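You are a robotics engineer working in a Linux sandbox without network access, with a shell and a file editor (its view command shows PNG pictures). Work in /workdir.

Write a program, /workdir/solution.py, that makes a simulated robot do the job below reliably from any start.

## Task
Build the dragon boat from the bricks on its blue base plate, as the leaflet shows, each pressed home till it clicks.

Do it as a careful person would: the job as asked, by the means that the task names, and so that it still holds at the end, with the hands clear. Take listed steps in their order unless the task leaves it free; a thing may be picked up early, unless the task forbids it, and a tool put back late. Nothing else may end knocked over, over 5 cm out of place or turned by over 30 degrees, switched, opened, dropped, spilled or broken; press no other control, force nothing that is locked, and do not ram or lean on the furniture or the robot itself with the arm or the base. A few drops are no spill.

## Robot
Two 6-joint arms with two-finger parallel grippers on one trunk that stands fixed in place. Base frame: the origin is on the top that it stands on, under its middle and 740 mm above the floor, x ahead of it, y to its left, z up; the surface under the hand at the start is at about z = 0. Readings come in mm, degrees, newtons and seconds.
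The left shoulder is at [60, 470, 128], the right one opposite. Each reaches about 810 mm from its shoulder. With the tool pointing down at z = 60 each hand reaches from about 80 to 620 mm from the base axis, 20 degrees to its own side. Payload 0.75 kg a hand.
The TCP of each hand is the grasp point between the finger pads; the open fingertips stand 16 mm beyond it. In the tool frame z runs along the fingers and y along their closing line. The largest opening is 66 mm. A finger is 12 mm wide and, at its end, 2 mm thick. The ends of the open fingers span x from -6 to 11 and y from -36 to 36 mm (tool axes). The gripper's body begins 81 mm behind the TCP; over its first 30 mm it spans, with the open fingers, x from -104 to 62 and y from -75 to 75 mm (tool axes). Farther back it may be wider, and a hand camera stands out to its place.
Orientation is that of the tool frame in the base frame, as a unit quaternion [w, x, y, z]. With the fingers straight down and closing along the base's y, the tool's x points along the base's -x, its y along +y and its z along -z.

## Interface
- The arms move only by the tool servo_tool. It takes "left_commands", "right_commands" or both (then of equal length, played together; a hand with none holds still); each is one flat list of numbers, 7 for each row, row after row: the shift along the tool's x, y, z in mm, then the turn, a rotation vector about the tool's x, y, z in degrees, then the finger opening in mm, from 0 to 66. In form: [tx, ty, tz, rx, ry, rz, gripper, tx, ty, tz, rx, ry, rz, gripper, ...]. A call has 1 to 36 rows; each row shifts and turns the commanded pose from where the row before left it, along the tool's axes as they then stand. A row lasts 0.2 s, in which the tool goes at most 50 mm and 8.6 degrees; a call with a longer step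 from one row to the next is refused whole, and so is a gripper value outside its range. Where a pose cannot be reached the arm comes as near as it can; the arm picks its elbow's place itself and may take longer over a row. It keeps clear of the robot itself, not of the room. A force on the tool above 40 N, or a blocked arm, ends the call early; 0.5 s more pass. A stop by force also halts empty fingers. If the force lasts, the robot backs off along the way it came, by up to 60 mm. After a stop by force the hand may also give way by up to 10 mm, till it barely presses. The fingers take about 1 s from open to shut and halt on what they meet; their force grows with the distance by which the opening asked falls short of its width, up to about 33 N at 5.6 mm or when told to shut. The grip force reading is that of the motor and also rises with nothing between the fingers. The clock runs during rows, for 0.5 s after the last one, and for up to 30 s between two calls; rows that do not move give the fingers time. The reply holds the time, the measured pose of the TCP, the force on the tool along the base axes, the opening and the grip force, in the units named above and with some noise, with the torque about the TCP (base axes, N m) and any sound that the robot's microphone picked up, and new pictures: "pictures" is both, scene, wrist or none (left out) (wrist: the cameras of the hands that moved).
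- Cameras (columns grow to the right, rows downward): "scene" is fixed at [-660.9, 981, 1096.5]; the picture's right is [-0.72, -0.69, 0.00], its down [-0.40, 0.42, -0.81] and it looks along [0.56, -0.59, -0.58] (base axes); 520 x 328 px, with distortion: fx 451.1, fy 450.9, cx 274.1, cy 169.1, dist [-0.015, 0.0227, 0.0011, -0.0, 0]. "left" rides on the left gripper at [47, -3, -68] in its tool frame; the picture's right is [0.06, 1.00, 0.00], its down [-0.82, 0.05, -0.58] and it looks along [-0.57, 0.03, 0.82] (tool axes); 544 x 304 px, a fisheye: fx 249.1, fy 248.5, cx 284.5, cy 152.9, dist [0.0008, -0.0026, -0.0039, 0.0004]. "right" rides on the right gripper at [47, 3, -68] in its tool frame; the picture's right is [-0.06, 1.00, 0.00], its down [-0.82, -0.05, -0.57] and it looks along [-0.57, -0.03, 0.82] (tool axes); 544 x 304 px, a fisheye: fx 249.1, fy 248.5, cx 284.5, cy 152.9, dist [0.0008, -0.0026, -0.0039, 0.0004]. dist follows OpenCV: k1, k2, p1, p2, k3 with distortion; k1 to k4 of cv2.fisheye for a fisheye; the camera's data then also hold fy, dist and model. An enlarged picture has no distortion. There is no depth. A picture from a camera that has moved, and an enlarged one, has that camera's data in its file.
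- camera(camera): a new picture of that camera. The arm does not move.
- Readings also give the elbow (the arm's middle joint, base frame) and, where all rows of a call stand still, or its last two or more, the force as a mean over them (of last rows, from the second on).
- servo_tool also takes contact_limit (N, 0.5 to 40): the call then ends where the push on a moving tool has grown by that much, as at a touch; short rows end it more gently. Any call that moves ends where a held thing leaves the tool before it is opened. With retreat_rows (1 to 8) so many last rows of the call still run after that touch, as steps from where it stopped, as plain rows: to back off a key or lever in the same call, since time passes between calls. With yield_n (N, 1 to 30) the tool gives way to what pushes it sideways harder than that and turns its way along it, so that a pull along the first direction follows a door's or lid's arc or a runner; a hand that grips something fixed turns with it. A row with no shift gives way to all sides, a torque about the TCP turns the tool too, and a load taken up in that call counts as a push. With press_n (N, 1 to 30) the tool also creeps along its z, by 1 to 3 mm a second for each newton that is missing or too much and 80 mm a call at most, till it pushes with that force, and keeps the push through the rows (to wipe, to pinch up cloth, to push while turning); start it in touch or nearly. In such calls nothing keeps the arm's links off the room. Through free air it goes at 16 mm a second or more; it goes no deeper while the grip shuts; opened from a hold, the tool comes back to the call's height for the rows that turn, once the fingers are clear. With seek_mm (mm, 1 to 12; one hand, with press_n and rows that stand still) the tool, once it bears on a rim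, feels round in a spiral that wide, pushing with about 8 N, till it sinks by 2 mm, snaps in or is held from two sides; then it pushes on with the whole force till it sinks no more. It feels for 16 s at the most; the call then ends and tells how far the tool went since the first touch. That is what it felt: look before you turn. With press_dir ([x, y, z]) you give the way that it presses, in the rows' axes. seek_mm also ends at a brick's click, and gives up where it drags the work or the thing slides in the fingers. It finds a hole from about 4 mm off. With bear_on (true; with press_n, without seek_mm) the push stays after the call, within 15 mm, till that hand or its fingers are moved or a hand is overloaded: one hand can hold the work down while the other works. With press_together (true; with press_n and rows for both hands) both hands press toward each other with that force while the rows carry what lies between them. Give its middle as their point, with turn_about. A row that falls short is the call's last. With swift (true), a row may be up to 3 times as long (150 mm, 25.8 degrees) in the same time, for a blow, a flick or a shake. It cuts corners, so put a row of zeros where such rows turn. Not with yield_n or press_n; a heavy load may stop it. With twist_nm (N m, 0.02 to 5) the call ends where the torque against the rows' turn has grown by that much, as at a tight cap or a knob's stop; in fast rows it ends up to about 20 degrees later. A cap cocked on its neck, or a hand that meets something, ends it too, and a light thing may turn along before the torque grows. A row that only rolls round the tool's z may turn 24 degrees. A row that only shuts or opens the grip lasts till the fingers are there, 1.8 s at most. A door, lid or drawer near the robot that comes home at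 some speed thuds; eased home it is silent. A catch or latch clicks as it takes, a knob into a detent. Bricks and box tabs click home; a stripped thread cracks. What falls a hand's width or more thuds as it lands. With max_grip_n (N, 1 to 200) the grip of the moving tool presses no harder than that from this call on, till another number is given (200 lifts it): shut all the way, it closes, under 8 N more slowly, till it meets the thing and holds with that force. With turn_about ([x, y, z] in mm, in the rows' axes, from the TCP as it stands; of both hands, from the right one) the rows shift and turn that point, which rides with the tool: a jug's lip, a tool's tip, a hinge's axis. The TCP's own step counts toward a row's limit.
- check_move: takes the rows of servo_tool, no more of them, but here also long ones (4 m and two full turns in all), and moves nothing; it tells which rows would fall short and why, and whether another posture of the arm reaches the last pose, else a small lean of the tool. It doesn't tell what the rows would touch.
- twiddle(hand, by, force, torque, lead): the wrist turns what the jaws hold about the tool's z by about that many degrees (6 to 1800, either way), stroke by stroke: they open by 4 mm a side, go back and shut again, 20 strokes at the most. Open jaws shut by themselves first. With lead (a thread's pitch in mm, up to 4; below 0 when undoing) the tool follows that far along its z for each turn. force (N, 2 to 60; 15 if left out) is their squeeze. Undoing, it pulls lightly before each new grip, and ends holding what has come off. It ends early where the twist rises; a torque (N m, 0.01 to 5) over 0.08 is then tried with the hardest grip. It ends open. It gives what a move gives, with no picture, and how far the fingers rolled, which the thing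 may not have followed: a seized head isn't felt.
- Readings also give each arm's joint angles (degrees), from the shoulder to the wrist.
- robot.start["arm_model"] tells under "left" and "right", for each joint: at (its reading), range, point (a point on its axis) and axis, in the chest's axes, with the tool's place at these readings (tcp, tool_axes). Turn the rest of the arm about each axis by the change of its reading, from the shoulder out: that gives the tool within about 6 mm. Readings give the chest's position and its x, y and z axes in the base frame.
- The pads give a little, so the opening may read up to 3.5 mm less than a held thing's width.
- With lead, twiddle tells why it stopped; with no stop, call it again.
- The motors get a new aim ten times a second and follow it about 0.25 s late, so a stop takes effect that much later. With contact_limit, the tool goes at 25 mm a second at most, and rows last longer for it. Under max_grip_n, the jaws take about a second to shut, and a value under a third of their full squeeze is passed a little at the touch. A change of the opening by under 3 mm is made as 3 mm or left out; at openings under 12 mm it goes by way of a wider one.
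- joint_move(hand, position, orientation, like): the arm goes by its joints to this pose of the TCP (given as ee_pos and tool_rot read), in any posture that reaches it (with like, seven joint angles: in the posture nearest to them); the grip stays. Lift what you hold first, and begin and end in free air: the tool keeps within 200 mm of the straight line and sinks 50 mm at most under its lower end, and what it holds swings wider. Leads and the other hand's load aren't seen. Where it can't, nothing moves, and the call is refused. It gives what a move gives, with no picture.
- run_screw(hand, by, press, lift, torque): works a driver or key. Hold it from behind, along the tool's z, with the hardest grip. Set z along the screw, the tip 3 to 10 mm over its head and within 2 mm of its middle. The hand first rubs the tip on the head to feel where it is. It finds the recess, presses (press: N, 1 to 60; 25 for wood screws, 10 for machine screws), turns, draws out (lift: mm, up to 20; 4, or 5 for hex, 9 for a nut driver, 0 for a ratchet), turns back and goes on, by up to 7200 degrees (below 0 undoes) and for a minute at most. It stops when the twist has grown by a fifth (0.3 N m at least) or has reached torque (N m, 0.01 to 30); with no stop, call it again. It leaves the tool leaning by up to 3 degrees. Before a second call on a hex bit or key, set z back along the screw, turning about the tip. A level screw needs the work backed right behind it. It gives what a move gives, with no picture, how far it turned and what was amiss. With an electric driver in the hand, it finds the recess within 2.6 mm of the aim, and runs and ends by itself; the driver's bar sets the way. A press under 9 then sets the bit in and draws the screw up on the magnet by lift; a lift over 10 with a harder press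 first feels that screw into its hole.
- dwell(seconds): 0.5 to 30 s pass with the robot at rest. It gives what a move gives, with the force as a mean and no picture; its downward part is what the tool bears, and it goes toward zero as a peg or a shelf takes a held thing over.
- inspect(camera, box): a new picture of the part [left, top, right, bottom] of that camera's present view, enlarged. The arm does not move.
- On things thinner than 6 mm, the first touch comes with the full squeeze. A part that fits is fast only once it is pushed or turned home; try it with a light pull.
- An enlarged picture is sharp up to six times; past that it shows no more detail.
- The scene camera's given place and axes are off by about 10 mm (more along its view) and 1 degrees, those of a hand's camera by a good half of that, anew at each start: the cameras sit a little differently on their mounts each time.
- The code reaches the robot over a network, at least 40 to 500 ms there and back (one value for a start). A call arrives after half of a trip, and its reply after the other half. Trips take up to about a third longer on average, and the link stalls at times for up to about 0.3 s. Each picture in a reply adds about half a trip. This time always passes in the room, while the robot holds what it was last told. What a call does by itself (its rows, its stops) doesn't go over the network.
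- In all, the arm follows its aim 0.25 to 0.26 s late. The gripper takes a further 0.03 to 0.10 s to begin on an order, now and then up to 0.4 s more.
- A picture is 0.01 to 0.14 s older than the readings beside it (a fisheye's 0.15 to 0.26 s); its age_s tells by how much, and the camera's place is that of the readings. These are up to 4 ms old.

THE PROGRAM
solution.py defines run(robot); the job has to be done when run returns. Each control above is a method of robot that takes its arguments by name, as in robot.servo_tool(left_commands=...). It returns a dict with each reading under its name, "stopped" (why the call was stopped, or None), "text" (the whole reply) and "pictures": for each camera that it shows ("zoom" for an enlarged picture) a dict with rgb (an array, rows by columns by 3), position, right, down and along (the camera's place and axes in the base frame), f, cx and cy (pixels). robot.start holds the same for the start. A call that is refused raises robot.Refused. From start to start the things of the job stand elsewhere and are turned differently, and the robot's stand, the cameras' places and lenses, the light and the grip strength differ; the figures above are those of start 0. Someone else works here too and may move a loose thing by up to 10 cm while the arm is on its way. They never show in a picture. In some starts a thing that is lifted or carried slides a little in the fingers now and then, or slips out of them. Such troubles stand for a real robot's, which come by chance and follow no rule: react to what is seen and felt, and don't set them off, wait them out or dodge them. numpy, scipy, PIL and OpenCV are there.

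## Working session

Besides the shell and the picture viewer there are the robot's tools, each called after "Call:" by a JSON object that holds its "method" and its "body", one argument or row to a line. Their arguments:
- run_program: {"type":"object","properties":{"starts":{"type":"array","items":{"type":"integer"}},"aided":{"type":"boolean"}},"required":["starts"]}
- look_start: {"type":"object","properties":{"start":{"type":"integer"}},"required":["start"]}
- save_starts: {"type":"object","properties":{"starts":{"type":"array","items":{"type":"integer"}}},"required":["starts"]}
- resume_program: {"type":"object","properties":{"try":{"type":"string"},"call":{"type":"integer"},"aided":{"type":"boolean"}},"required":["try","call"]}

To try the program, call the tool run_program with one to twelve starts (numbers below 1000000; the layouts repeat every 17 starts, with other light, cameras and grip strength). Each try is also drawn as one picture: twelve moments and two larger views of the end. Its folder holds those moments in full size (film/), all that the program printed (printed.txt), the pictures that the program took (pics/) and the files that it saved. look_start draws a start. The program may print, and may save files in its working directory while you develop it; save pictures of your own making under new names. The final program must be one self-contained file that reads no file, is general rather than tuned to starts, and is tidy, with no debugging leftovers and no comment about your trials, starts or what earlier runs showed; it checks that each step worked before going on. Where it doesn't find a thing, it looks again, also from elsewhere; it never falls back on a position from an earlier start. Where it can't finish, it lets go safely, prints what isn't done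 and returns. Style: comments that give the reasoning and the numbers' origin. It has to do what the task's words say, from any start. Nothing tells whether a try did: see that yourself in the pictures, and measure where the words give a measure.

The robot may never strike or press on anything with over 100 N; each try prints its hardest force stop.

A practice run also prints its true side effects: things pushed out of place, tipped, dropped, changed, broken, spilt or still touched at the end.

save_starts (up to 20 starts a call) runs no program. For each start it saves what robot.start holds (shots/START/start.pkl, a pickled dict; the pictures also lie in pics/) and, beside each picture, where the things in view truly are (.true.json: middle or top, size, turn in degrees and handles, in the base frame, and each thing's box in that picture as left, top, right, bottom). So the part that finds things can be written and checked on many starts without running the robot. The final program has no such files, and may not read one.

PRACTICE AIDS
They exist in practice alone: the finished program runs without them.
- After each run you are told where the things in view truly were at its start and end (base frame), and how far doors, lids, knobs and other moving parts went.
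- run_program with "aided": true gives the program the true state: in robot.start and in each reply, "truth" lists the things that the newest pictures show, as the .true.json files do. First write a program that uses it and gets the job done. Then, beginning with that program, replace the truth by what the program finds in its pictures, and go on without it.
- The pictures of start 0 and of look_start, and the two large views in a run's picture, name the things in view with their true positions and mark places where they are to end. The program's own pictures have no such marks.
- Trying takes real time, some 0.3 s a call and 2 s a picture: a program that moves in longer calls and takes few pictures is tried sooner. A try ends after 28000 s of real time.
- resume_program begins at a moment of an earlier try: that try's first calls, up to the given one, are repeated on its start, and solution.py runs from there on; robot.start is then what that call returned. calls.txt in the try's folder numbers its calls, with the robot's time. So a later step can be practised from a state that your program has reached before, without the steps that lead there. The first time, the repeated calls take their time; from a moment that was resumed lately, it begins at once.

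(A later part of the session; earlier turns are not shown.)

```bash
cd /workdir && cat dev/src/80_builder.py dev/src/90_run.py dev/debug.py; cat dev/lg.sh; ls dev dev/exp tmp runs
```

```text
# ---------------------------------------------------------------- building
# Looks that cover the mat and its surroundings; each takes in about 300 mm.
SURVEY = [np.array([x, side * y, MAT]) for side in (1, -1)
          for x, y in ((190, 70), (190, 210), (230, 350), (400, 350), (400, 210), (400, 70))]
# (distance, yaw, tilt) of the looks at the plate that tell the arms' errors: they work every joint.
CALIBRATION_VIEWS = ((270, 0, (0, 0)), (230, 60, (0, 0)), (230, -60, (0, 0)), (230, 0, (18, 0)), (230, 0, (-18, 0)),
                     (240, 20, (0, -20)), (230, -20, (0, 15)), (240, 120, (0, -10)), (240, -120, (0, -10)))
# Where, from a brick's place (mm along and across the boat), successive presses begin.
PRESS_STARTS = ((0, 0), (0, 0), (1.5, 0), (-1.5, 0), (0, 1.2), (0, -1.2))


class Unfinished(Exception):
    """The job cannot be carried on."""


def off_by(T, goal):
    """How far a pose is from its goal. A degree counts as a millimetre, as it moves the end of a long
    brick nearly that much; height matters less."""
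    return norm(six(inverse(goal) @ T) * [1, 1, 0.6, 1, 1, 1])


class Builder:
    def __init__(self, robot):
        self.scene = Scene()
        self.arms = [Arm(robot, 'left'), Arm(robot, 'right')]

    # ------------------------------------------------------------ getting about

    def go(self, arm, goal):
        """Moves to a pose, as low as leaves 12 mm between the hand, its load and all that is known."""
        points, skip = hand_points(max(arm.grip, arm.opening)), None
        if arm.load:
            points = np.vstack([points, apply(arm.load.T, arm.load.kind.points[::3])])
            skip = self.scene.boat if arm.load.kind is self.scene.boat else None
        routes = []
        for height in np.arange(min(arm.tool[2, 3], goal[2, 3]), 330, 8):
            up, over = (shift(z=max(0, height - T[2, 3])) @ T for T in (arm.tool, goal))
            routes.append((min(self.scene.room([up] + arm.line(up, over, 80), points, skip).min(), 12), up, over))
            if routes[-1][0] == 12:
                break
        _, up, over = max(routes, key=lambda route: round(route[0]))
        for T in (up, over, goal):
            if off_by(arm.tool, T) > 3:
                arm.move(T)

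    def park(self, arm):
        home = flat(260, 340 * arm.sign, 220, 0) @ DOWN
        if off_by(arm.tool, home) > 40:
            self.go(arm, home)

    def travel(self, arm, goal):
        """Only one arm is over the work at a time."""
        self.park(next(other for other in self.arms if other is not arm))
        self.go(arm, goal)

    def nearest(self, point):
        return min(self.arms, key=lambda arm: (not arm.load, norm(point - arm.shoulder)))

    # ------------------------------------------------------------ looking

    def look_at(self, arm, target, distance=260, yaw=0, tilt=(0, 0)):
        """A wide picture of the target, or None if the arm has no safe pose for it."""
        for T in arm.viewpoints(target, distance, yaw, tilt):
            if arm.reaches(T) and T[2, 3] > 90 and self.scene.room([T], hand_points(66))[0] > 20:
                self.travel(arm, T)
                return arm.look(WIDE)
        return None

    def find_boat(self):
        """Looks for the plate where it last was, then all over the mat, following any blue that shows."""
        scene = self.scene
        for target in ([] if scene.plate is None else [scene.plate[:3, 3]]) + SURVEY:
            for _ in range(2):
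                picture = self.look_at(self.nearest(target), target, 290)
                if picture is None:
                    break
                if scene.note_boat(picture):
                    return picture
                blue = np.argwhere(has_colour(picture.rgb, 'blue') & (picture.free > 0))[:, ::-1]
                if len(blue) < 2000:
                    break
                target = np.median(picture.on_level(blue, MAT), 0)
                if scene.plate is not None:
                    scene.plate = pose(scene.plate[:3, :3], target)
        raise Unfinished('the base plate is not to be found')

    def calibrate(self):
        """Works out each camera's mount from its fingers, and the joints' errors from looks at the plate."""
        for arm in self.arms:
            self.park(arm)
            for distance in (230, 180, 280, 200):
                self.look_at(arm, SURVEY[1] * [1.5, arm.sign, 1], distance)
                if find_fingers(arm):
                    break
            else:
                raise Unfinished(f'the {arm.side} camera does not show its fingers')
        self.find_boat()
        sightings = []
        for arm, view in itertools.product(self.arms, CALIBRATION_VIEWS):
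            picture = self.look_at(arm, self.scene.plate[:3, 3], *view)
            if picture and self.scene.note_boat(picture):
                sightings.append((arm, arm.joints, inverse(picture.eye) @ self.scene.plate))
                self.scene.plate, worst = solve_arms(self.arms, [sightings])
            elif picture:
                self.find_boat()
        if any(sum(seer is arm for seer, _, _ in sightings) < 3 for arm in self.arms):
            raise Unfinished('the base plate does not show well enough to calibrate the arms')
        if worst > 3:
            # The plate was moved between two of the looks, or one of them misled: find out which.
            groupings = ([[sightings[:n], sightings[n:]] for n in range(1, len(sightings))]
                         + [[sightings[:n] + sightings[n + 1:]] for n in range(len(sightings))])
            solve_arms(self.arms, min(groupings, key=lambda series: solve_arms(self.arms, series)[1]))
            self.find_boat()

    def survey(self):
        pictures = []
        for target in SURVEY[::-1]:
            picture = self.look_at(self.nearest(target), target)
            if picture:
                self.scene.note_bricks(picture)
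                pictures.append(picture)
        self.scene.mat = find_mat(pictures)
        return pictures

    def search(self, kind):
        self.survey()

    # ------------------------------------------------------------ handling

    def take(self, hold):
        """Closes in on a part, looking again at each stage, and grips and lifts it."""
        arm, part, T, grip = hold.arm, hold.part, hold.T, hold.grip
        scene, kind = self.scene, part.kind
        width = width_in(kind, grip)
        arm.grip = 66
        self.travel(arm, T @ grip @ shift(z=-45))
        found = [like(X, kind, T) for _, X, _ in recognise(arm.look(CLOSE), [kind], T[2, 3])]
        found = [X for X in found if off_by(X, T) < 20]
        if found:
            T = found[0]
        arm.grip = opening_for(scene, T @ grip, width, part)[0]
        for height in (45, 24, 0):
            for _ in range(3):
                if height < 45:
                    arm.move(T @ grip @ shift(z=-height), 60, within=0.9)
                T, quality = fit_in_place(arm.look(CLOSE), kind, T, (3, 3, 3, 3, 3, 3))
                if quality < 0.55:
                    scene.loose.remove(part)
                    raise Mishap(f'the {kind.name} is not where it was seen')
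                part.T = T
                if height == 45 or off_by(arm.tool, T @ grip @ shift(z=-height)) < 1.5:
                    break
            else:
                if off_by(arm.tool, T @ grip @ shift(z=-height)) > 4:
                    raise Mishap(f'the fingers do not get down to the {kind.name}')
        # Closing centres the part and squares it to the pads; the rest of its offset stays.
        offset = six(inverse(arm.tool) @ T @ grip) * [1, 0, 1, 0, 1, kind.form == 'round']
        arm.set_grip(0)
        scene.loose.remove(part)
        arm.load = Part(kind, nudge(offset) @ inverse(grip))
        if abs(arm.opening + 1.5 - width) > 3.5:    # the pads give by about 1.5 mm
            raise Mishap(f'the fingers did not close properly on the {kind.name}')
        arm.move(shift(z=ABOVE) @ arm.tool, 80)
        arm.look(CLOSE)

    def let_go(self, arm, play=12):
        """Opens by that much and rises clear. Returns what was held, with its pose in the base frame."""
        part, arm.load = Part(arm.load.kind, arm.tool @ arm.load.T), None
        arm.set_grip(min(arm.opening + 1.5 + play, 66))
        arm.move(arm.tool @ shift(z=-ABOVE), 60)
        return part

    def put_down(self, arm, berth):
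        spot = choose_spot(self.scene, self.arms, arm, berth)
        if spot is None:
            raise Unfinished(f'there is no room to put down the {arm.load.kind.name}')
        self.travel(arm, shift(z=ABOVE) @ spot @ inverse(arm.load.T))
        picture = arm.look(CLOSE)
        self.scene.note_bricks(picture)
        arm.move(spot @ inverse(arm.load.T), 60)
        self.scene.loose.append(self.let_go(arm, 8))
        self.scene.note_bricks(arm.look(CLOSE))

    def line_up(self, arm, place, within):
        """Brings the load to a pose on the plate by eye: one picture shows both, so the arm's errors drop out."""
        for _ in range(4):
            arm.move(self.scene.plate @ place @ inverse(arm.load.T), 60, within=0.7 * within)
            miss = off_by(self.watch(arm), place)
            if miss < within or not fit_to_press(arm.load.kind, inverse(arm.load.T)):
                break
        if miss > 3 * within:
            raise Mishap(f'the {arm.load.kind.name} does not line up with its place')

    def watch(self, arm):
        """The load's pose on the plate, from a new picture."""
        if not self.scene.note_boat(arm.look(CLOSE)):
            raise Mishap('the boat is not where it was seen')
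        return inverse(self.scene.plate) @ arm.tool @ arm.load.T

    def press_home(self, arm):
        scene = self.scene
        kind, slot = scene.todo[0]
        # A brick that rubs its neighbour on the way down shoves the light plate about: keep 2 mm off.
        beside = scene.bricks.holds(apply(slot, [-kind.half[0] - 2, 0, kind.height / 2]))
        self.travel(arm, shift(z=ABOVE) @ scene.plate @ slot @ inverse(arm.load.T))
        self.watch(arm)
        for along, across in PRESS_STARTS:
            start = shift(2 + max(along, 0) if beside else along, across) @ slot
            self.line_up(arm, shift(z=ABOVE - 3 if beside else 14) @ start, 1.6)
            self.line_up(arm, shift(z=STUD_H + 2.8) @ start, 1.2)
            arm.send([arm.aim] * 10, press_n=30, seek_mm=4)
            clicked, seated = 'click' in arm.reply['text'], arm.reply['stopped']
            if clicked:
                break
            arm.back_off()
            self.watch(arm)
        else:
            raise Mishap(f'the {kind.name} does not go home')
        self.watch(arm)
        self.let_go(arm, 3.5 if kind is BROWN else 12)
        scene.add_built()
        self.watch_built(arm)

    def watch_built(self, arm):
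        picture = arm.look(CLOSE)
        self.scene.note_boat(picture)
        kind, slot = self.scene.built[-1]
        T, quality = fit_in_place(picture, kind, self.scene.plate @ slot, (3, 3, 3, 3, 3, 3))
        return six(inverse(self.scene.plate @ slot) @ T), quality

    def carry_plate(self, berth):
        """Lifts the bare plate by its middle studs and lays it at the berth."""
        scene = self.scene
        berth = like(berth, BASE, scene.plate)
        grips = [grip_at((0, 0, PLATE_H + 0.8), yaw) for yaw in range(0, 360, 90)]
        options = [(arm, grip) for arm in self.arms for grip in grips
                   if all(can_work(arm, T @ grip) and scene.room([T @ grip], hand_points(62), scene.boat)[0] > 5
                          for T in (scene.plate, berth))]
        arm, grip = min(options, key=lambda o: abs(o[0].backward(berth @ o[1])[5]) + norm(scene.plate[:3, 3] - o[0].shoulder))
        arm.grip = 61
        self.travel(arm, scene.plate @ grip @ shift(z=-45))
        for height in (45, 10, 10, 0, 0):
            arm.move(scene.plate @ grip @ shift(z=-height), 60, within=0.8)
            if not scene.note_boat(arm.look(CLOSE)):
                raise Mishap('the plate is not where it was seen')
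        arm.set_grip(0)
        held = inverse(arm.tool) @ scene.plate
        arm.move(shift(z=15) @ arm.tool, 40)
        scene.note_boat(arm.look(CLOSE))
        arm.move(shift(z=15) @ berth @ inverse(held), 60)
        arm.move(berth @ inverse(held), 40)
        arm.set_grip(62)
        arm.move(shift(z=45) @ arm.tool, 60)
        scene.plate = berth
        self.find_boat()
        scene.plate = like(scene.plate, BASE, turn(z=-90))

    # ------------------------------------------------------------ the job

    def step(self):
        """Does the one thing that is due next, going by what is held and where things were last seen."""
        scene = self.scene
        kind, slot = scene.todo[0]
        berth = scene.plate if lies_well(scene, scene.plate) else choose_berth(scene)
        holder = next((arm for arm in self.arms if arm.load), None)
        if holder:
            if (berth is scene.plate and holder.load.kind is kind
                    and can_press(holder, kind, inverse(holder.load.T), berth @ slot)):
                self.press_home(holder)
            else:
                self.put_down(holder, berth)
        elif berth is not scene.plate:
            if in_the_way(scene, berth):
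                self.take(choose_hold(scene, self.arms, in_the_way(scene, berth)))
            else:
                self.carry_plate(berth)
        else:
            if len(scene.of_kind(kind)) < scene.wanted(kind):
                self.search(kind)
            hold = choose_hold(scene, self.arms, scene.of_kind(kind), berth @ slot)
            if hold is None:
                raise Unfinished(f'no {kind.name} is to be found within reach')
            self.take(hold)

    def recover(self):
        for arm in self.arms:
            if arm.tool[2, 3] < 200:
                arm.back_off()
            if arm.load and arm.opening < 8:
                arm.load = None
                arm.set_grip(66)
        self.find_boat()

    def build(self):
        self.calibrate()
        self.survey()
        tries = 0
        while self.scene.todo:
            left, tries = len(self.scene.todo), tries + 1
            if tries > 16:
                raise Unfinished(f'the {self.scene.todo[0][0].name} could not be put in its place')
            try:
                self.step()
            except Mishap as mishap:
                print(f'Trying again: {mishap}.')
                self.recover()
            tries *= len(self.scene.todo) == left


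def run(robot):
    builder = Builder(robot)
    try:
        builder.build()
        print('The dragon boat is built.')
    except Unfinished as reason:
        print(f'Not finished: {reason}.')
    for arm in builder.arms:
        builder.park(arm)


# ---- development only
import pickle, time, functools
np.set_printoptions(precision=1, suppress=True, linewidth=250)
LOG=open('log.txt','w'); B=[None]; NPIC=[0]; PICS=[]; CALLS=[0]
def log(*a): print('%4d'%CALLS[0],*a,file=LOG,flush=True)
def hook(cls,name,before=None,after=None):
    f=getattr(cls,name) if cls else globals()[name]
    def g(*a,**k):
        if before: before(*a,**k)
        try: r=f(*a,**k)
        except (Mishap,Unfinished) as e:
            if not hasattr(e,'logged'): e.logged=1; log('  !!',name,e)
            raise
        if after: after(r,*a,**k)
        return r
    setattr(cls,name,g) if cls else globals().__setitem__(name,g)
def extra(r): return [l[:170] for l in r['text'].split('\n') if not l.startswith(('left_','right_','chest','clock','left joints','right joints'))]
class Counted:
    def __init__(s,r): s._r=r; s.start=r.start; s.Refused=r.Refused
    def __getattr__(s,n):
        f=getattr(s._r,n)
        def g(**k): CALLS[0]+=1; return f(**k)
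        return g
_init=Builder.__init__
def init(s,robot): _init(s,Counted(robot)); B[0]=s
Builder.__init__=init
def sent(r,arm,aims,**o):
    x=extra(arm.reply)
    if x or o: log('   send',o,'t%.0f'%arm.reply['clock'],'F',arm.reply[arm.side+'_wrist_force'],'g',arm.opening,x)
hook(Arm,'send',after=sent)
_P=Picture.__init__
def pinit(s,shot): _P(s,shot); s.n=CALLS[0]; PICS.append(s); del PICS[:-3]
Picture.__init__=pinit
def keep(p):
    sc=B[0].scene; arm=p.arm
    cv2.imwrite('p%04d.jpg'%p.n,p.rgb[...,::-1],[1,96])
    META[p.n]=dict(f=p.f,c=p.centre,eye=p.eye,tool=arm.tool,mount=arm.mount,opening=arm.opening,side=arm.side,plate=sc.plate,built=len(sc.built),load=arm.load and (arm.load.kind.name,arm.load.T),loose=[(q.kind.name,q.T) for q in sc.loose],mat=sc.mat)
META={}
def looked(p,arm,box,**k): p.arm=arm; keep(p)
hook(Arm,'look',after=looked)
Q=[0,0]
def tracked(q,arm,p): Q[0]=q
hook(Arm,'track_load',after=tracked)
_fip=fit_in_place
def fit_in_place(p,shape,T,spread,**o):
    r=_fip(p,shape,T,spread,**o); Q[1]=r[1]; return r
def inhand(arm):
    g=inverse(arm.load.T); return np.r_[apply(g,TIP)-grip_point(arm.load.kind),np.degrees(g[:2,2])]
hook(Builder,'watch',after=lambda r,s,arm:log('    rel',six(inverse(s.scene.todo[0][1])@r),'hand',inhand(arm),'q %.2f %.2f'%tuple(Q),'plate',six(s.scene.plate)[[0,1,2,5]]))
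hook(Builder,'watch_built',after=lambda r,s,arm:log('  BUILT',len(s.scene.built),r[0],'%.2f'%r[1]))
hook(Builder,'take',before=lambda s,h:log('take',h.arm.side,h.part.kind.name,six(h.T),'grip',six(h.grip@shift(*TIP)@DOWN)),after=lambda r,s,h:log('    held',inhand(h.arm),'q %.2f'%Q[0],'g',h.arm.opening))
hook(Builder,'press_home',before=lambda s,a:log('press',a.side,a.load.kind.name))
hook(Builder,'put_down',before=lambda s,a,b:log('put_down',a.side,a.load.kind.name))
hook(Builder,'carry_plate',before=lambda s,b:log('carry_plate',six(s.scene.plate),six(b)),after=lambda r,s,b:log('  plate',six(s.scene.plate)))
hook(Builder,'calibrate',after=lambda r,s:log('calibrated',six(s.scene.plate),[a.offsets for a in s.arms]))
hook(Builder,'survey',after=lambda r,s:log('survey',len(s.scene.loose),'missing',[k.name for k in KINDS if len(s.scene.of_kind(k))<s.scene.wanted(k)]))
hook(Builder,'search',before=lambda s,k:log('search',k.name))
hook(Builder,'find_boat',after=lambda r,s:log('find_boat',six(s.scene.plate)))
hook(Builder,'step')
_run=run
def run(robot):
    t=time.process_time()
    try: _run(robot)
    finally: pickle.dump(META,open('meta.pkl','wb')); log('cpu %.0f'%(time.process_time()-t))
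#!/bin/bash
# lg.sh RUN [from] [to]: compact log
sed -E "s/\{'press_n': ([0-9]+), 'seek_mm': ([0-9.]+)\}/seek/; s/'the (left|right) tool went since the first touch: /went/; s/, 'stopped in row [0-9]+ \((left|right) hand\): (.{14})[^']*'/ STOP \2/; s/ +/ /g; s/\[ /[/g" /workdir/runs/$1/log.txt | awk -v a=${2:-0} -v b=${3:-99999} '$1>=a && $1<=b'
dev:
base.py
debug.py
dims.py
exp
kin.py
lg.sh
lib.py
mk.sh
mont.py
src
v0.py

dev/exp:
cal.py
common.py
geo.py
press1.py
press2.py
rest.py
settle.py
stairs.py
survey.py

runs:
002_start2
003_start2
004_start7
005_start0
005_start2
005_start7
006_start7
007_start1
007_start11
007_start4
007_start7
007_start8
007_start9
008_start0
008_start10
008_start12
008_start13
008_start14
008_start15
008_start16
008_start2
008_start3
008_start5
008_start6
009_start0
010_start0
010_start7
011_start0
012_start0
013_start0
014_start0
015_start0
016_start0
016_start1
016_start2
016_start3
016_start4
016_start5
016_start6
016_start7
016_start8
017_start11
017_start16
017_start5
017_start7
017_start9
018_start0

tmp:
C.npy
a.png
a0.png
a1.png
b.png
c.py
c2.py
col.py
ff.py
fing.py
geo.py
k.py
m.py
m_left.png
m_right.png
m_scene.png
maps.pkl
p.py
rec.py
s.py
s2.py
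t.py
```

```bash
cd /workdir && dev/lg.sh 018_start0 | cut -c1-210 | head -150; cat dev/exp/press1.py; cat dev/exp/common.py
```

```text
 16 find_boat [242.4 5.7 5.7 4.1 -0.9 -90.6]
 59 calibrated [228.2 -3.5 9.3 0.2 -0.1 -90.2] [array([1.8, -0.2, -0.7, -4.3, -0.1, 0.8]), array([-0.2, 0.2, -0.5, -0.3, -0.2, 0.8])]
 85 survey 20 missing []
 85 take left red 2x4 brick [234.5 162.1 9.6 1. 0.7 67.3] grip [0. 0. 7. 0. -0. 180.]
 97 held [-0.4 0.2 0.1 0.2 -0.1] q 0.93 g 30.4
 97 press left red 2x4 brick
 100 rel [-0.9 1. 28.9 0.1 -0.2 -0.6] hand [-0.4 0.2 -0.1 0. -0.1] q 0.91 0.98 plate [228.2 -3.8 9.5 -90. ]
 103 rel [0.8 0.8 14.4 0.3 -0.3 -0.1] hand [-0.5 0.2 -0.1 -0.1 -0.1] q 0.93 0.98 plate [228.4 -4. 9.4 -90. ]
 107 rel [0.5 0.5 6.4 -0.1 0.1 -0.1] hand [-0.5 0.2 -0.1 -0.1 -0.1] q 0.95 0.94 plate [228. -4. 9.8 -90. ]
 108 send seek t294 F [-0.9, 2.8, 0.5] g 30.4 [went[-1.3, 2.8, -5.3]', 'heard: click' STOP it sank and be]
 109 rel [-0.1 -0. -0.1 -0.3 0.3 0. ] hand [-0.1 0.2 -0.6 2.6 -0.1] q 0.92 0.95 plate [228.4 -5.2 9.5 -90.1]
 112 BUILT 1 [0. -0. -0. -0.1 -0. 0. ] 0.95
 112 take right red 2x2 brick [415.2 -180.3 7.7 0.6 -0.7 -152.3] grip [0. 0. 7. 0. -0. 180.]
 132 held [0.6 -0.1 -0.3 0.2 0. ] q 0.89 g 30.4
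 132 press right red 2x2 brick
 136 rel [0.5 4. 30.2 0.8 0.1 0.5] hand [0.4 -0.1 -0.7 0.2 0.2] q 0.91 0.95 plate [228. -5. 9.5 -90.3]
 140 rel [4. 0.3 26.8 -0. -0.3 -0.1] hand [0.4 -0.1 -0.7 0.2 0.3] q 0.90 0.96 plate [228.1 -4.9 9.6 -90.3]
 142 rel [3.7 1.3 28.2 0.2 -0.3 0.1] hand [0.4 -0.1 -0.6 0.2 0.3] q 0.91 0.94 plate [228. -5.1 9.6 -90.3]
 144 rel [2.2 1.1 28.2 0.2 0.1 0. ] hand [0.4 -0.1 -0.7 0.3 0.4] q 0.91 0.94 plate [228.2 -4.6 9.4 -90.3]
 150 rel [2.5 1.2 6.8 0.3 0. 0. ] hand [0.4 -0.1 -0.8 0.3 0.3] q 0.91 0.96 plate [227.9 -4.9 9.5 -90.3]
 153 rel [2.3 0.6 7.2 0.1 0.1 -0. ] hand [0.4 -0.1 -0.8 0.4 0.3] q 0.92 0.97 plate [227.9 -4.9 9.6 -90.3]
 154 send seek t393 F [0.4, 2.0, 0.4] g 30.4 [went[-1.2, 1.7, -4.4]', 'heard: click' STOP it sank and be]
 155 rel [-0.4 0.1 0. 0.6 0.5 -0.5] hand [0.3 -0.1 -1. 0.1 0.4] q 0.97 0.96 plate [228.2 -3.5 9.7 -90.3]
 158 BUILT 2 [-0.2 0. -0.1 0.4 0.2 -0.1] 0.95
 158 take left red 2x4 brick [318.9 195.2 9.8 -0.1 -0.2 -91.6] grip [0. 0. 7. 0. -0. 0.]
 180 held [0.6 -0.2 0.3 -0.1 0.2] q 0.86 g 30.4
 180 press left red 2x4 brick
 184 rel [-0.6 1.1 30.6 0.2 0.8 -0.3] hand [0.8 -0.2 0.1 0.2 0.2] q 0.90 0.94 plate [229.3 -2.9 9.3 -90.2]
 188 rel [1.6 0.5 27.8 0.2 0.2 -0. ] hand [0.7 -0.2 0.2 0.1 0.2] q 0.91 0.93 plate [229.5 -2.9 9.5 -90.2]
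 194 rel [2.6 0.7 6.3 0.1 0.4 0.2] hand [0.7 -0.2 0.2 0. 0.2] q 0.93 0.93 plate [229.3 -2. 9.8 -90.4]
 195 send seek t485 F [1.2, -4.9, 2.2] g 30.4 [went[-1.0, 2.3, -4.7]', 'heard: click' STOP it sank and be]
 196 rel [0.3 0.1 -0.1 0.5 -0.3 -0.1] hand [0.9 -0.2 -0. 1.7 0.5] q 0.93 0.93 plate [229.9 -5.1 9.5 -90.3]
 199 BUILT 3 [0.2 0.1 -0.1 0.3 -0.1 -0.1] 0.94
 199 take left yellow 2x4 brick [384.4 148.2 10.3 -0.7 -0.1 26. ] grip [0. 0. 7. 0. -0. 0.]
 214 held [0.2 -0.1 0.4 0.1 0. ] q 0.93 g 30.4
 214 press left yellow 2x4 brick
 216 rel [-2.8 3.1 29.4 1. 1.1 0.1] hand [0.3 -0.2 0.3 0.4 -0.1] q 0.88 0.93 plate [228.7 -5.4 9.7 -90.3]
 219 rel [0.2 0.6 14.9 0.3 0.1 -0.2] hand [0.3 -0.2 0.3 0.3 -0.1] q 0.90 0.94 plate [228.9 -5.6 9.7 -90.3]
 221 rel [-0.3 0.2 6.2 0.2 0.4 -0.2] hand [0.3 -0.2 0.3 0.3 -0.1] q 0.89 0.96 plate [228.7 -5.3 9.8 -90.3]
 222 send seek t547 F [-1.4, 3.5, -0.1] g 30.4 [went[-1.6, 2.6, -4.7]', 'heard: click' STOP it sank and be]
 223 rel [0.4 0.1 -0.2 0.1 -0.2 0. ] hand [0.4 -0.2 -0.1 1.3 0.2] q 0.87 0.96 plate [228.7 -5.5 9.8 -90.2]
 226 BUILT 4 [0.3 0. -0.3 -0.1 -0.2 0.1] 0.93
 226 take right yellow 2x4 brick [319.8 -223.5 7.5 -0.1 -0.1 -93.5] grip [0. 0. 7. 0. -0. 180.]
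 250 held [0.3 -0.1 -0.7 0.1 0.3] q 0.86 g 30.4
 250 press right yellow 2x4 brick
 254 rel [0.9 3.2 30.2 -0.2 -0.3 0.4] hand [0.2 -0.1 -0.7 0.1 0.6] q 0.93 0.90 plate [228.3 -5.4 9.6 -90.5]
 258 rel [3.7 0.8 26.7 0.2 0. -0. ] hand [0.2 -0. -0.7 0. 0.7] q 0.94 0.91 plate [228.5 -5.7 9.6 -90.5]
 261 rel [3.5 0.6 27.9 0.2 -0.2 0.1] hand [0.2 -0. -0.7 0.1 0.7] q 0.93 0.91 plate [228.5 -5.2 9.6 -90.5]
 263 rel [2.3 1. 27.2 0.3 -0.1 0.1] hand [0.3 -0. -0.7 0.1 0.7] q 0.93 0.92 plate [228.4 -5.6 9.5 -90.5]
 266 rel [2.4 0.9 7.4 0.3 -0.1 0.2] hand [0.2 -0. -0.7 0. 0.7] q 0.95 0.94 plate [228.4 -5.8 9.7 -90.4]
 267 send seek t650 F [2.2, 2.7, 11.6] g 30.4 [went[-0.8, 1.3, -0.6]']
 269 rel [3.7 -4.4 16.2 -0.3 -2.5 -0.6] hand [-0. -0.1 -1.2 -1.1 0.9] q 0.92 0.91 plate [226.3 -8.6 9.7 -90.2]
 277 rel [2.2 0.6 27. 0. 0.2 0.1] hand [0. -0. -1.2 -1.1 0.9] q 0.93 0.89 plate [226.4 -8.6 9.4 -90.2]
 280 rel [2.7 1.2 6.4 0.3 -0.1 0.2] hand [0. -0. -1.2 -1.1 0.9] q 0.94 0.92 plate [226.1 -8.6 9.6 -90.2]
 289 rel [3.4 1.1 6.4 0.2 -0. 0.1] hand [0. -0. -1.2 -1.1 0.9] q 0.94 0.92 plate [226.2 -8.6 9.6 -90.2]
 292 rel [3.3 0.5 7.9 0.1 -0.1 0.1] hand [0. -0. -1.2 -1.1 0.9] q 0.94 0.92 plate [226.4 -8.8 9.6 -90.2]
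 294 rel [3.5 0.5 8.1 0.1 -0.2 0.1] hand [0. -0. -1.2 -1.1 0.8] q 0.95 0.92 plate [226.3 -8.7 9.6 -90.2]
 295 send seek t718 F [0.4, -5.9, 8.8] g 30.4 [went[0.3, -1.1, -0.3]']
 297 rel [8.3 -6. 15. -0.4 -3.3 0.8] hand [-0.2 -0. -1.4 -2.7 0.8] q 0.91 0.90 plate [226.8 -8.1 9.7 -90. ]
 303 rel [5. 0.8 28.5 0.1 0.1 0.1] hand [-0.2 -0. -1.4 -2.6 0.7] q 0.92 0.90 plate [226.8 -8.3 9.6 -90. ]
 305 rel [5. 0.8 27.2 0.1 -0. 0.1] hand [-0.2 -0. -1.4 -2.6 0.7] q 0.92 0.90 plate [226.9 -8.1 9.4 -90. ]
 307 rel [5.1 0.7 26.8 0. -0.2 0.1] hand [-0.2 -0. -1.4 -2.6 0.7] q 0.93 0.89 plate [226.8 -8.3 9.9 -90. ]
 309 rel [4.5 0.8 27.3 0. -0.1 0.1] hand [-0.2 -0. -1.4 -2.6 0.7] q 0.92 0.90 plate [226.7 -8.3 9.5 -90. ]
 313 rel [4.1 1.2 6.6 0.2 -0. 0.1] hand [-0.2 -0. -1.4 -2.5 0.7] q 0.93 0.91 plate [226.7 -8.2 9.5 -90. ]
 316 rel [4.1 0.6 6.8 0.1 0. 0.1] hand [-0.2 -0. -1.4 -2.5 0.7] q 0.93 0.91 plate [226.7 -8.4 9.7 -90. ]
 317 send seek t771 F [-2.8, -14.2, 22.3] g 30.4 [went[0.0, 0.5, -0.2]']
 319 rel [7. -7.6 8.6 -0.2 -2.6 1.3] hand [-0.2 -0.1 -1.5 -3.1 0.7] q 0.92 0.92 plate [226.6 -8.4 9.7 -90. ]
 325 rel [3. 0. 27.6 0. -0.2 0.3] hand [-0.2 -0. -1.4 -3. 0.6] q 0.92 0.89 plate [226.5 -8.4 9.7 -90. ]
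 328 rel [2.6 0.7 7.7 0.1 0.2 0.1] hand [-0.2 -0. -1.4 -3. 0.6] q 0.95 0.91 plate [226.6 -8.5 9.9 -90. ]
 329 send seek t808 F [-1.0, -9.2, 11.1] g 30.4 [went[0.5, -0.3, -0.2]']
 331 rel [5. -7.4 15.2 -0.1 -2.1 1. ] hand [-0.3 -0.1 -1.4 -4. 0.6] q 0.92 0.90 plate [227. -7.4 9.7 -89.8]
 337 rel [3.2 2. 27.5 0.3 0.1 0.1] hand [-0.3 -0.1 -1.4 -3.9 0.5] q 0.92 0.88 plate [227.2 -7.3 9.4 -89.8]
 341 rel [2.9 1.6 6.5 0. -0.2 0. ] hand [-0.3 -0. -1.4 -3.8 0.6] q 0.94 0.90 plate [227.1 -7.5 9.6 -89.8]
 342 send seek t848 F [0.1, -9.0, 10.7] g 30.4 [went[1.3, -2.4, 0.0]']
 344 rel [5.4 -7.3 16.5 -0. -1.9 1.1] hand [-0.4 -0.1 -1.3 -4.7 0.6] q 0.92 0.90 plate [227.7 -4.8 10.7 -89.6]
 350 rel [3.3 -1. 29.7 0. 0.2 0.1] hand [-0.3 -0. -1.3 -4.6 0.6] q 0.91 0.89 plate [227.8 -4.6 9.7 -89.6]
 352 rel [2.7 -0.3 28.7 0.1 -0.1 0.1] hand [-0.4 -0. -1.3 -4.6 0.6] q 0.92 0.87 plate [228.1 -4.9 9.6 -89.6]
 357 rel [2.9 -0.6 6.7 0.3 0.1 0.2] hand [-0.4 -0. -1.3 -4.6 0.5] q 0.93 0.91 plate [227.7 -4.6 9.7 -89.6]
 358 send seek t890 F [1.9, 5.6, 5.2] g 30.4 [went[-0.6, -1.2, -4.6]', 'heard: click' STOP it sank and be]
 359 rel [-0.3 -0. -0.2 0.2 0.3 -0.1] hand [-0.3 -0. -1.3 -3.9 0.5] q 0.93 0.91 plate [227.6 -6.8 9.6 -89.5]
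 362 BUILT 5 [-0.2 -0. -0.2 0.1 0.2 -0. ] 0.95
 362 take right yellow 2x4 brick [403.2 -241.2 8.4 0.1 0.7 162. ] grip [0. 0. 7. 0. -0. 180.]
 377 held [0.3 -0. -0.1 0.1 0.1] q 0.90 g 30.4
 377 press right yellow 2x4 brick
 381 rel [1.1 2.3 31.5 0.5 -0.6 0.3] hand [0.3 -0.1 -0.2 -0.1 0.1] q 0.93 0.93 plate [227.4 -6.6 10. -89.4]
 384 rel [3.6 -0.2 27.9 0.2 -0.3 0.1] hand [0.2 -0.1 -0.2 -0.1 0.1] q 0.92 0.94 plate [227.5 -6.9 9.6 -89.4]
 387 rel [3.1 0. 26.7 0. -0.1 -0. ] hand [0.2 -0.1 -0.2 -0.1 0.1] q 0.92 0.93 plate [227.3 -6.7 9.7 -89.4]
 391 rel [3.4 0.9 6.8 -0. -0.1 0.2] hand [0.3 -0.1 -0.2 -0. 0.1] q 0.93 0.93 plate [227.5 -6.8 9.8 -89.4]
 393 rel [2.6 1.3 6.5 0. -0. 0.2] hand [0.2 -0.1 -0.2 -0.1 0.2] q 0.93 0.95 plate [227.5 -6.7 9.9 -89.4]
 397 rel [2.9 1. 7.4 0.1 -0. 0.3] hand [0.2 -0.1 -0.2 -0.1 0.2] q 0.93 0.93 plate [227.6 -7. 9.5 -89.4]
 399 rel [3.9 0.7 7.3 0.1 -0.2 0.2] hand [0.2 -0.1 -0.2 -0. 0.1] q 0.93 0.92 plate [227.4 -7.1 9.7 -89.4]
 400 send seek t980 F [-0.9, -3.0, -1.0] g 30.4 [went[-2.0, 1.6, -4.4]', 'heard: click' STOP it sank and be]
 401 rel [-0.3 -0. -0.1 0.7 0.2 -0.2] hand [0.1 -0.1 -0.4 -0.5 0.4] q 0.93 0.95 plate [227.3 -7.4 9.7 -89.5]
 404 BUILT 6 [-0.1 -0. -0.1 0.4 0.1 -0.1] 0.96
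 404 take right brown 2x6 plate [303.3 -336.1 8.4 0.3 2.2 146.4] grip [0. 0. 2.5 0. -0. 180. ]
 417 held [0.7 -0. -0.1 0.2 0.1] q 0.91 g 30.7
 417 press right brown 2x6 plate
 422 rel [3.2 -1.4 22.8 -0.9 -0.5 -0.1] hand [0.7 -0.1 -0.1 0.3 0. ] q 0.91 0.88 plate [227.9 -6.8 9.4 -89.6]
 424 rel [1.7 -0.1 12.8 -0.3 -0.2 0.2] hand [0.7 -0.1 -0.1 0.3 0. ] q 0.90 0.87 plate [227.8 -6.9 9.5 -89.6]
 431 rel [2.4 0.2 14. 0.2 -0.2 -0.1] hand [0.7 -0.1 -0.1 0.3 0. ] q 0.90 0.87 plate [227.8 -7. 9.5 -89.6]
 433 rel [2.2 0.2 14.1 0.2 -0.2 0.2] hand [0.7 -0.1 -0.1 0.2 0. ] q 0.91 0.87 plate [227.7 -6.8 9.6 -89.6]
 440 rel [1.8 0.1 14.7 0. -0.2 0.1] hand [0.7 -0.1 -0.1 0.2 0. ] q 0.91 0.87 plate [227.7 -6.8 9.6 -89.6]
 442 rel [1.6 0.4 8.1 0.3 -0.1 0.1] hand [0.7 -0.1 -0.1 0.3 0. ] q 0.91 0.87 plate [227.7 -7.2 9.3 -89.6]
 444 rel [2. -0.1 7.7 0.2 -0.3 0.1] hand [0.7 -0.1 -0.1 0.3 0. ] q 0.91 0.88 plate [227.6 -6.9 9.4 -89.6]
 450 rel [1.4 -0.8 6.5 -0.1 -0.2 0. ] hand [0.7 -0.1 -0.1 0.3 0.1] q 0.91 0.89 plate [227.7 -6.9 9.6 -89.6]
 452 rel [1.5 -0. 8.4 0. -0.2 0.2] hand [0.7 -0.1 -0.1 0.3 0. ] q 0.91 0.88 plate [227.7 -7. 9.4 -89.6]
 453 send seek t1098 F [-0.2, 3.9, 10.3] g 30.7 [went[-0.3, 1.0, -0.7]']
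 455 rel [0.9 -3.2 16.9 -1.1 1.2 0.7] hand [0.7 -0.1 -0.3 1.5 0.4] q 0.91 0.88 plate [227. -5. 10. -89.8]
 460 rel [1.7 0.2 16.1 0.1 -0.2 0.1] hand [0.7 -0.1 -0.3 1.5 0.5] q 0.91 0.87 plate [226.8 -5.5 9.6 -89.8]
 462 rel [2. -0.4 15.8 -0.1 -0.3 0.1] hand [0.7 -0.1 -0.3 1.6 0.6] q 0.91 0.89 plate [226.7 -5.4 9.5 -89.8]
 467 rel [1.6 0.2 13.5 0.1 -0.3 0.3] hand [0.7 -0.1 -0.3 1.5 0.7] q 0.91 0.89 plate [226.7 -5.5 9.6 -89.7]
 469 rel [1.6 0.3 13.6 0.1 -0.3 0.3] hand [0.7 -0.1 -0.3 1.5 0.7] q 0.92 0.88 plate [226.7 -5.4 9.6 -89.8]
 474 rel [1.6 0.3 7.2 -0.1 -0.1 -0. ] hand [0.7 -0.1 -0.3 1.5 0.7] q 0.91 0.89 plate [226.9 -5.7 9.7 -89.7]
 478 rel [1.7 -0.9 6.4 -0.1 -0.2 0. ] hand [0.7 -0.1 -0.3 1.5 0.7] q 0.91 0.89 plate [226.7 -5.4 9.7 -89.8]
 484 rel [2.1 0. 7.8 0.2 -0.2 0. ] hand [0.7 -0.1 -0.3 1.5 0.7] q 0.91 0.89 plate [226.9 -5.5 9.3 -89.8]
 486 rel [1.6 -0.7 7.9 -0. -0.1 0. ] hand [0.7 -0.1 -0.3 1.5 0.7] q 0.91 0.90 plate [227. -5.4 9.6 -89.8]
 487 send seek t1174 F [0.5, 3.4, 8.5] g 30.7 [went[-0.5, 0.8, -0.7]']
 489 rel [1.3 -8.6 17.6 -1.3 1.8 0.8] hand [0.8 -0.1 -0.5 3.1 1. ] q 0.91 0.89 plate [226.6 -1.1 9.8 -90. ]
 498 rel [1.8 -1.5 15.9 0.2 -0.3 0.1] hand [0.8 -0.1 -0.5 3.1 1.2] q 0.91 0.88 plate [226.6 -1.5 9.5 -90. ]
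 503 rel [1.6 -2.5 14.1 -0.2 -0.2 0.1] hand [0.8 -0. -0.5 3.1 1.3] q 0.91 0.88 plate [226.5 -1.3 9.6 -90. ]
 505 rel [1.7 -1.3 14.4 0.1 -0.3 0.2] hand [0.8 -0. -0.5 3.1 1.3] q 0.92 0.88 plate [226.3 -1.3 9.5 -90. ]
 507 rel [0.8 -1.3 13.9 0.2 0. 0.1] hand [0.8 -0.1 -0.5 3.1 1.3] q 0.92 0.89 plate [226.6 -1.1 9.6 -90. ]
 510 rel [2.1 -1.3 7.3 0.1 -0.4 0.2] hand [0.8 -0. -0.6 3.1 1.3] q 0.92 0.88 plate [226.3 -1.4 9.3 -90. ]
 512 rel [2. -1.2 6.4 0.1 -0.4 0.2] hand [0.8 -0. -0.6 3.1 1.4] q 0.92 0.89 plate [226.8 -1.2 9.6 -90. ]
 515 rel [1.6 -1.6 6.6 0. -0.2 -0. ] hand [0.8 -0. -0.5 3.1 1.4] q 0.92 0.88 plate [226.5 -1.3 9.5 -90. ]
 517 rel [1.5 -1.8 7.1 -0. -0.2 -0. ] hand [0.8 -0. -0.5 3.1 1.4] q 0.92 0.88 plate [226.5 -1.3 9.5 -90. ]
 518 send seek t1242 F [-2.1, -1.5, 11.3] g 30.7 [went[-0.3, 0.6, -0.6]']
 520 rel [0.5 -7.1 15.6 -1.3 1.2 0.3] hand [0.8 -0. -0.7 4.4 1.6] q 0.91 0.88 plate [226.6 0.8 9.8 -90.1]
 529 rel [2.2 0.8 13.5 -0.1 -0.2 0.1] hand [0.8 -0. -0.7 4.4 1.7] q 0.91 0.88 plate [226.6 0.7 9.4 -90.1]
 531 rel [0.9 0.8 13.8 -0.2 -0.2 0.1] hand [0.8 -0. -0.7 4.4 1.7] q 0.91 0.88 plate [226.9 0.8 9.4 -90.1]
 536 rel [2.5 1.5 6.6 0.1 -0.3 -0. ] hand [0.8 -0. -0.7 4.4 1.7] q 0.91 0.90 plate [226.7 0.6 9.7 -90. ]
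 538 rel [2.2 1.1 6.9 0. -0.3 0.2] hand [0.8 -0. -0.7 4.4 1.6] q 0.92 0.88 plate [226.5 0.7 9.5 -90.1]
 541 rel [1.9 0.4 6.9 -0.2 -0.2 0.2] hand [0.8 -0. -0.7 4.4 1.7] q 0.92 0.90 plate [226.7 0.8 9.7 -90.1]
 543 rel [1.4 1.1 7.3 -0. 0. 0.2] hand [0.8 -0. -0.7 4.4 1.7] q 0.91 0.90 plate [226.7 0.7 9.6 -90. ]
 544 send seek t1303 F [0.9, -4.7, 10.9] g 30.7 [went[0.0, 1.0, -0.7]']
 546 rel [-4.5 -4.2 14.5 -0.7 1.1 0.1] hand [0.9 -0. -0.8 5.6 1.8] q 0.91 0.86 plate [227.1 6.7 9.9 -90.2]
 553 rel [3. -0.2 15.5 -0.1 -0.2 -0.1] hand [0.9 0. -0.8 5.6 2. ] q 0.92 0.88 plate [226.7 6.5 9.7 -90.2]
 560 rel [2.6 -0.7 15. -0.2 -0. -0. ] hand [0.9 0. -0.8 5.6 2. ] q 0.92 0.88 plate [226.9 6.5 9.7 -90.2]
 564 rel [4. -0. 14. 0.2 -0.3 0.1] hand [0.9 0. -0.8 5.7 2. ] q 0.92 0.90 plate [227. 6.5 9.7 -90.2]
 566 rel [2.9 -0.3 14.2 0.1 -0.1 -0. ] hand [0.9 0. -0.8 5.6 2. ] q 0.92 0.88 plate [226.6 6.5 9.7 -90.2]
 574 rel [2.4 -0.4 7.4 -0. -0.2 0. ] hand [0.9 -0. -0.8 5.7 1.9] q 0.92 0.89 plate [227.2 6.3 9.5 -90.2]
 578 rel [3.6 -0.3 6.8 0.2 -0.2 0.2] hand [0.9 -0. -0.8 5.7 1.9] q 0.92 0.89 plate [227. 6.5 9.3 -90.2]
 580 rel [3.6 -0.6 7.1 0.1 -0.2 0.2] hand [0.9 -0. -0.8 5.6 1.9] q 0.91 0.92 plate [226.9 6.6 9.3 -90.2]
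 585 rel [2.4 -0.4 7. -0.1 -0.2 0.1] hand [0.9 -0. -0.8 5.6 1.9] q 0.92 0.89 plate [226.9 6.7 9.6 -90.2]
 586 send seek t1395 F [-0.7, 3.2, 13.1] g 30.7 [went[-0.4, 0.8, -0.6]']
 588 rel [0.7 -7. 16.3 -0.7 1.5 0.6] hand [1. -0. -0.9 7.3 1.8] q 0.91 0.88 plate [227.8 10.9 9.7 -90.3]
 597 rel [0.7 0.9 14.4 0.2 -0.1 -0. ] hand [1. -0. -0.9 7.3 1.9] q 0.92 0.86 plate [227.8 10.8 9.5 -90.3]
 599 rel [0.6 0.6 14.5 0.2 -0.2 -0. ] hand [0.9 -0. -0.9 7.3 1.9] q 0.92 0.86 plate [227.8 10.8 9.5 -90.3]
 601 rel [0.2 -1. 14.5 -0.2 -0. -0.1] hand [0.9 -0. -0.9 7.3 1.8] q 0.92 0.86 plate [227.9 10.9 9.5 -90.3]
 603 rel [0.8 1. 14. 0.3 -0.3 -0. ] hand [1. -0. -0.9 7.3 1.9] q 0.92 0.86 plate [227.9 10.9 9.6 -90.3]
def run(robot):
    arms,plate=setup(robot); arm=arms[0]
    if np.sin(np.radians(heading(plate)))>0: plate=plate@turn(z=180)
    boat=Shape().add(BASE,np.eye(4))
    held=pick(arm,RED4,flat(229,164,9,67)); target=slot(RED4,2,PLATE_H)
    arm.move(shift(z=30)@arm.tool)
    arm.move(plate@target@shift(z=50)@inverse(held))
    for h in (15,7,7):
        arm.move(plate@target@shift(z=h)@inverse(held),within=0.6); state(arm,'hover')
        held,plate=measure(arm,RED4,held,boat,plate,target)
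    G=plate@target@shift(z=3)@inverse(held)
    arm.move(G,speed=30); state(arm,'in'); held,plate=measure(arm,RED4,held,boat,plate,target)
    for k in range(14):
        A=arm.backward(shift(z=-2.5)@arm.forward(arm.aim)); arm.send([A]*3); state(arm,'push%d'%k); held,plate=measure(arm,RED4,held,boat,plate,target)
        if 'click' in arm.reply['text'] or arm.reply['stopped']: break
    arm.move(shift(z=0.5)@arm.tool); state(arm,'ease')
    arm.set_grip(40); state(arm,'open')
    S=arm.tool@held; arm.move(shift(z=30)@arm.tool,speed=60); measure(arm,RED4,inverse(arm.tool)@S,boat,plate,target)
def outward(arm,p): return np.degrees(np.arctan2(*(p-arm.shoulder)[1::-1]))
def park(arm): arm.move(flat(280,330*arm.sign,220,0)@DOWN)
def setup(robot):
    arms=[Arm(robot,'left'),Arm(robot,'right')]
    series=[[]]; plate=flat(200,0,9,90)
    park(arms[1])
    for arm in arms:
        first=True
        for yaw,dist,tilt in [(0,270,(0,0)),(60,230,(0,0)),(-60,230,(0,0)),(0,230,(18,0)),(0,230,(-18,0)),(20,240,(0,-20)),(-20,230,(0,15)),(120,240,(0,-10)),(-120,240,(0,-10))]:
            G=arm.viewpoint(plate[:3,3],dist,outward(arm,plate[:3,3])+yaw,tilt)
            if not arm.reaches(G) or norm(G[:2,3])<160: print('skip',yaw,tilt,G[:3,3]); continue
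            arm.move(G)
            if first: print('fingers',find_fingers(arm),six(arm.mount@inverse(arm.given_mount))); first=False
            p=arm.look(WIDE); r=recognise(p,[BASE])
            if not r: print('none',yaw,tilt); continue
            T=r[0][1]
            if abs(wrap(heading(T)-heading(plate)))>90: T=T@turn(z=180)
            series[-1].append((arm,arm.joints.copy(),inverse(p.eye)@T))
            t=time.time(); plate,worst=solve_arms(arms,series)
            0 and print(arm.side,yaw,tilt,G[:3,3],'q%.2f'%r[0][2],'seen',six(T),'plate',six(plate),'worst %.2f'%worst,'%.1fs'%(time.time()-t))
        park(arm)
    for arm in arms: print(arm.offsets,six(arm.mount@inverse(arm.finger_mount)))
    return arms,plate
def snd(r): return [l for l in r['text'].split('\n') if not l.startswith(('left_','right_','chest','clock','left joints','right joints'))]
def state(arm,tag):
    r=arm.reply; s=arm.side
    print(tag,'t%.1f'%r['clock'],'tool',arm.tool[:3,3],'F',r[s+'_wrist_force'],'M',r[s+'_ft_torque'],'g',r[s+'_gripper_width'],r[s+'_grasp_force'],'aim-q',arm.aim-arm.joints,r['stopped'],snd(r))
def gripT(tip_h,yaw=0): return shift(z=tip_h)@turn(z=yaw)@DOWN@shift(*-TIP)
def pick(arm,kind,guess,tip_h=7,opening=46,want=None):
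    opts=[guess@turn(z=a) for a in kind.turns]
    T=min(opts,key=lambda T:abs(arm.backward(T@gripT(tip_h))[5]))
    G=T@gripT(tip_h)
    arm.move(shift(z=100)@G); arm.grip=66; arm.move(shift(z=45)@G)
    p=arm.look(CLOSE); r=recognise(p,[kind]); S=min(r,key=lambda e:norm(e[1][:3,3]-guess[:3,3]))[1]
    S=min([S@turn(z=a) for a in kind.turns],key=lambda X:norm(six(inverse(X)@T)[3:])); print('seen',six(S))
    S=flat(*S[:3,3],heading(S)); G=S@gripT(tip_h)
    arm.grip=opening; arm.move(shift(z=22)@G,within=1.0); arm.move(G,speed=60,within=1.0); state(arm,'down')
    print('miss',six(inverse(G)@arm.tool))
    p=arm.look(CLOSE); S,q=fit_in_place(p,kind,S,(3,3,3,3,3,3)); print('before',six(inverse(G)@S),q)
    held=inverse(arm.tool)@S
    arm.set_grip(0); state(arm,'shut')
    arm.move(shift(z=40)@arm.tool,speed=80); state(arm,'lift')
    held=held.copy(); held[1,3]=0
    p=arm.look(CLOSE); S,q=fit_in_place(p,kind,arm.tool@held,(3,3,3,3,3,3)); held=inverse(arm.tool)@S; print('held',six(gripT(tip_h)@held),q)
    return held
def measure(arm,kind,held,boat,plate,target,tag=''):
    p=arm.look(CLOSE)
    S,q=fit_in_place(p,kind,arm.tool@held,(3,3,3,3,3,3))
    P,q2=fit_in_place(p,boat,plate,(5,5,5,3,3,3),others=[(kind,inverse(p.eye)@S)])
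    held=inverse(arm.tool)@S
    print('   ',tag,'rel',six(inverse(P@target)@S),'q %.2f %.2f'%(q,q2),'inhand',six(gripT(7)@held),'plate',six(P))
    return held,P
def slot(kind,c,z): return shift((c+kind.half[0]/16-7)*16+0.1,0,z)
```

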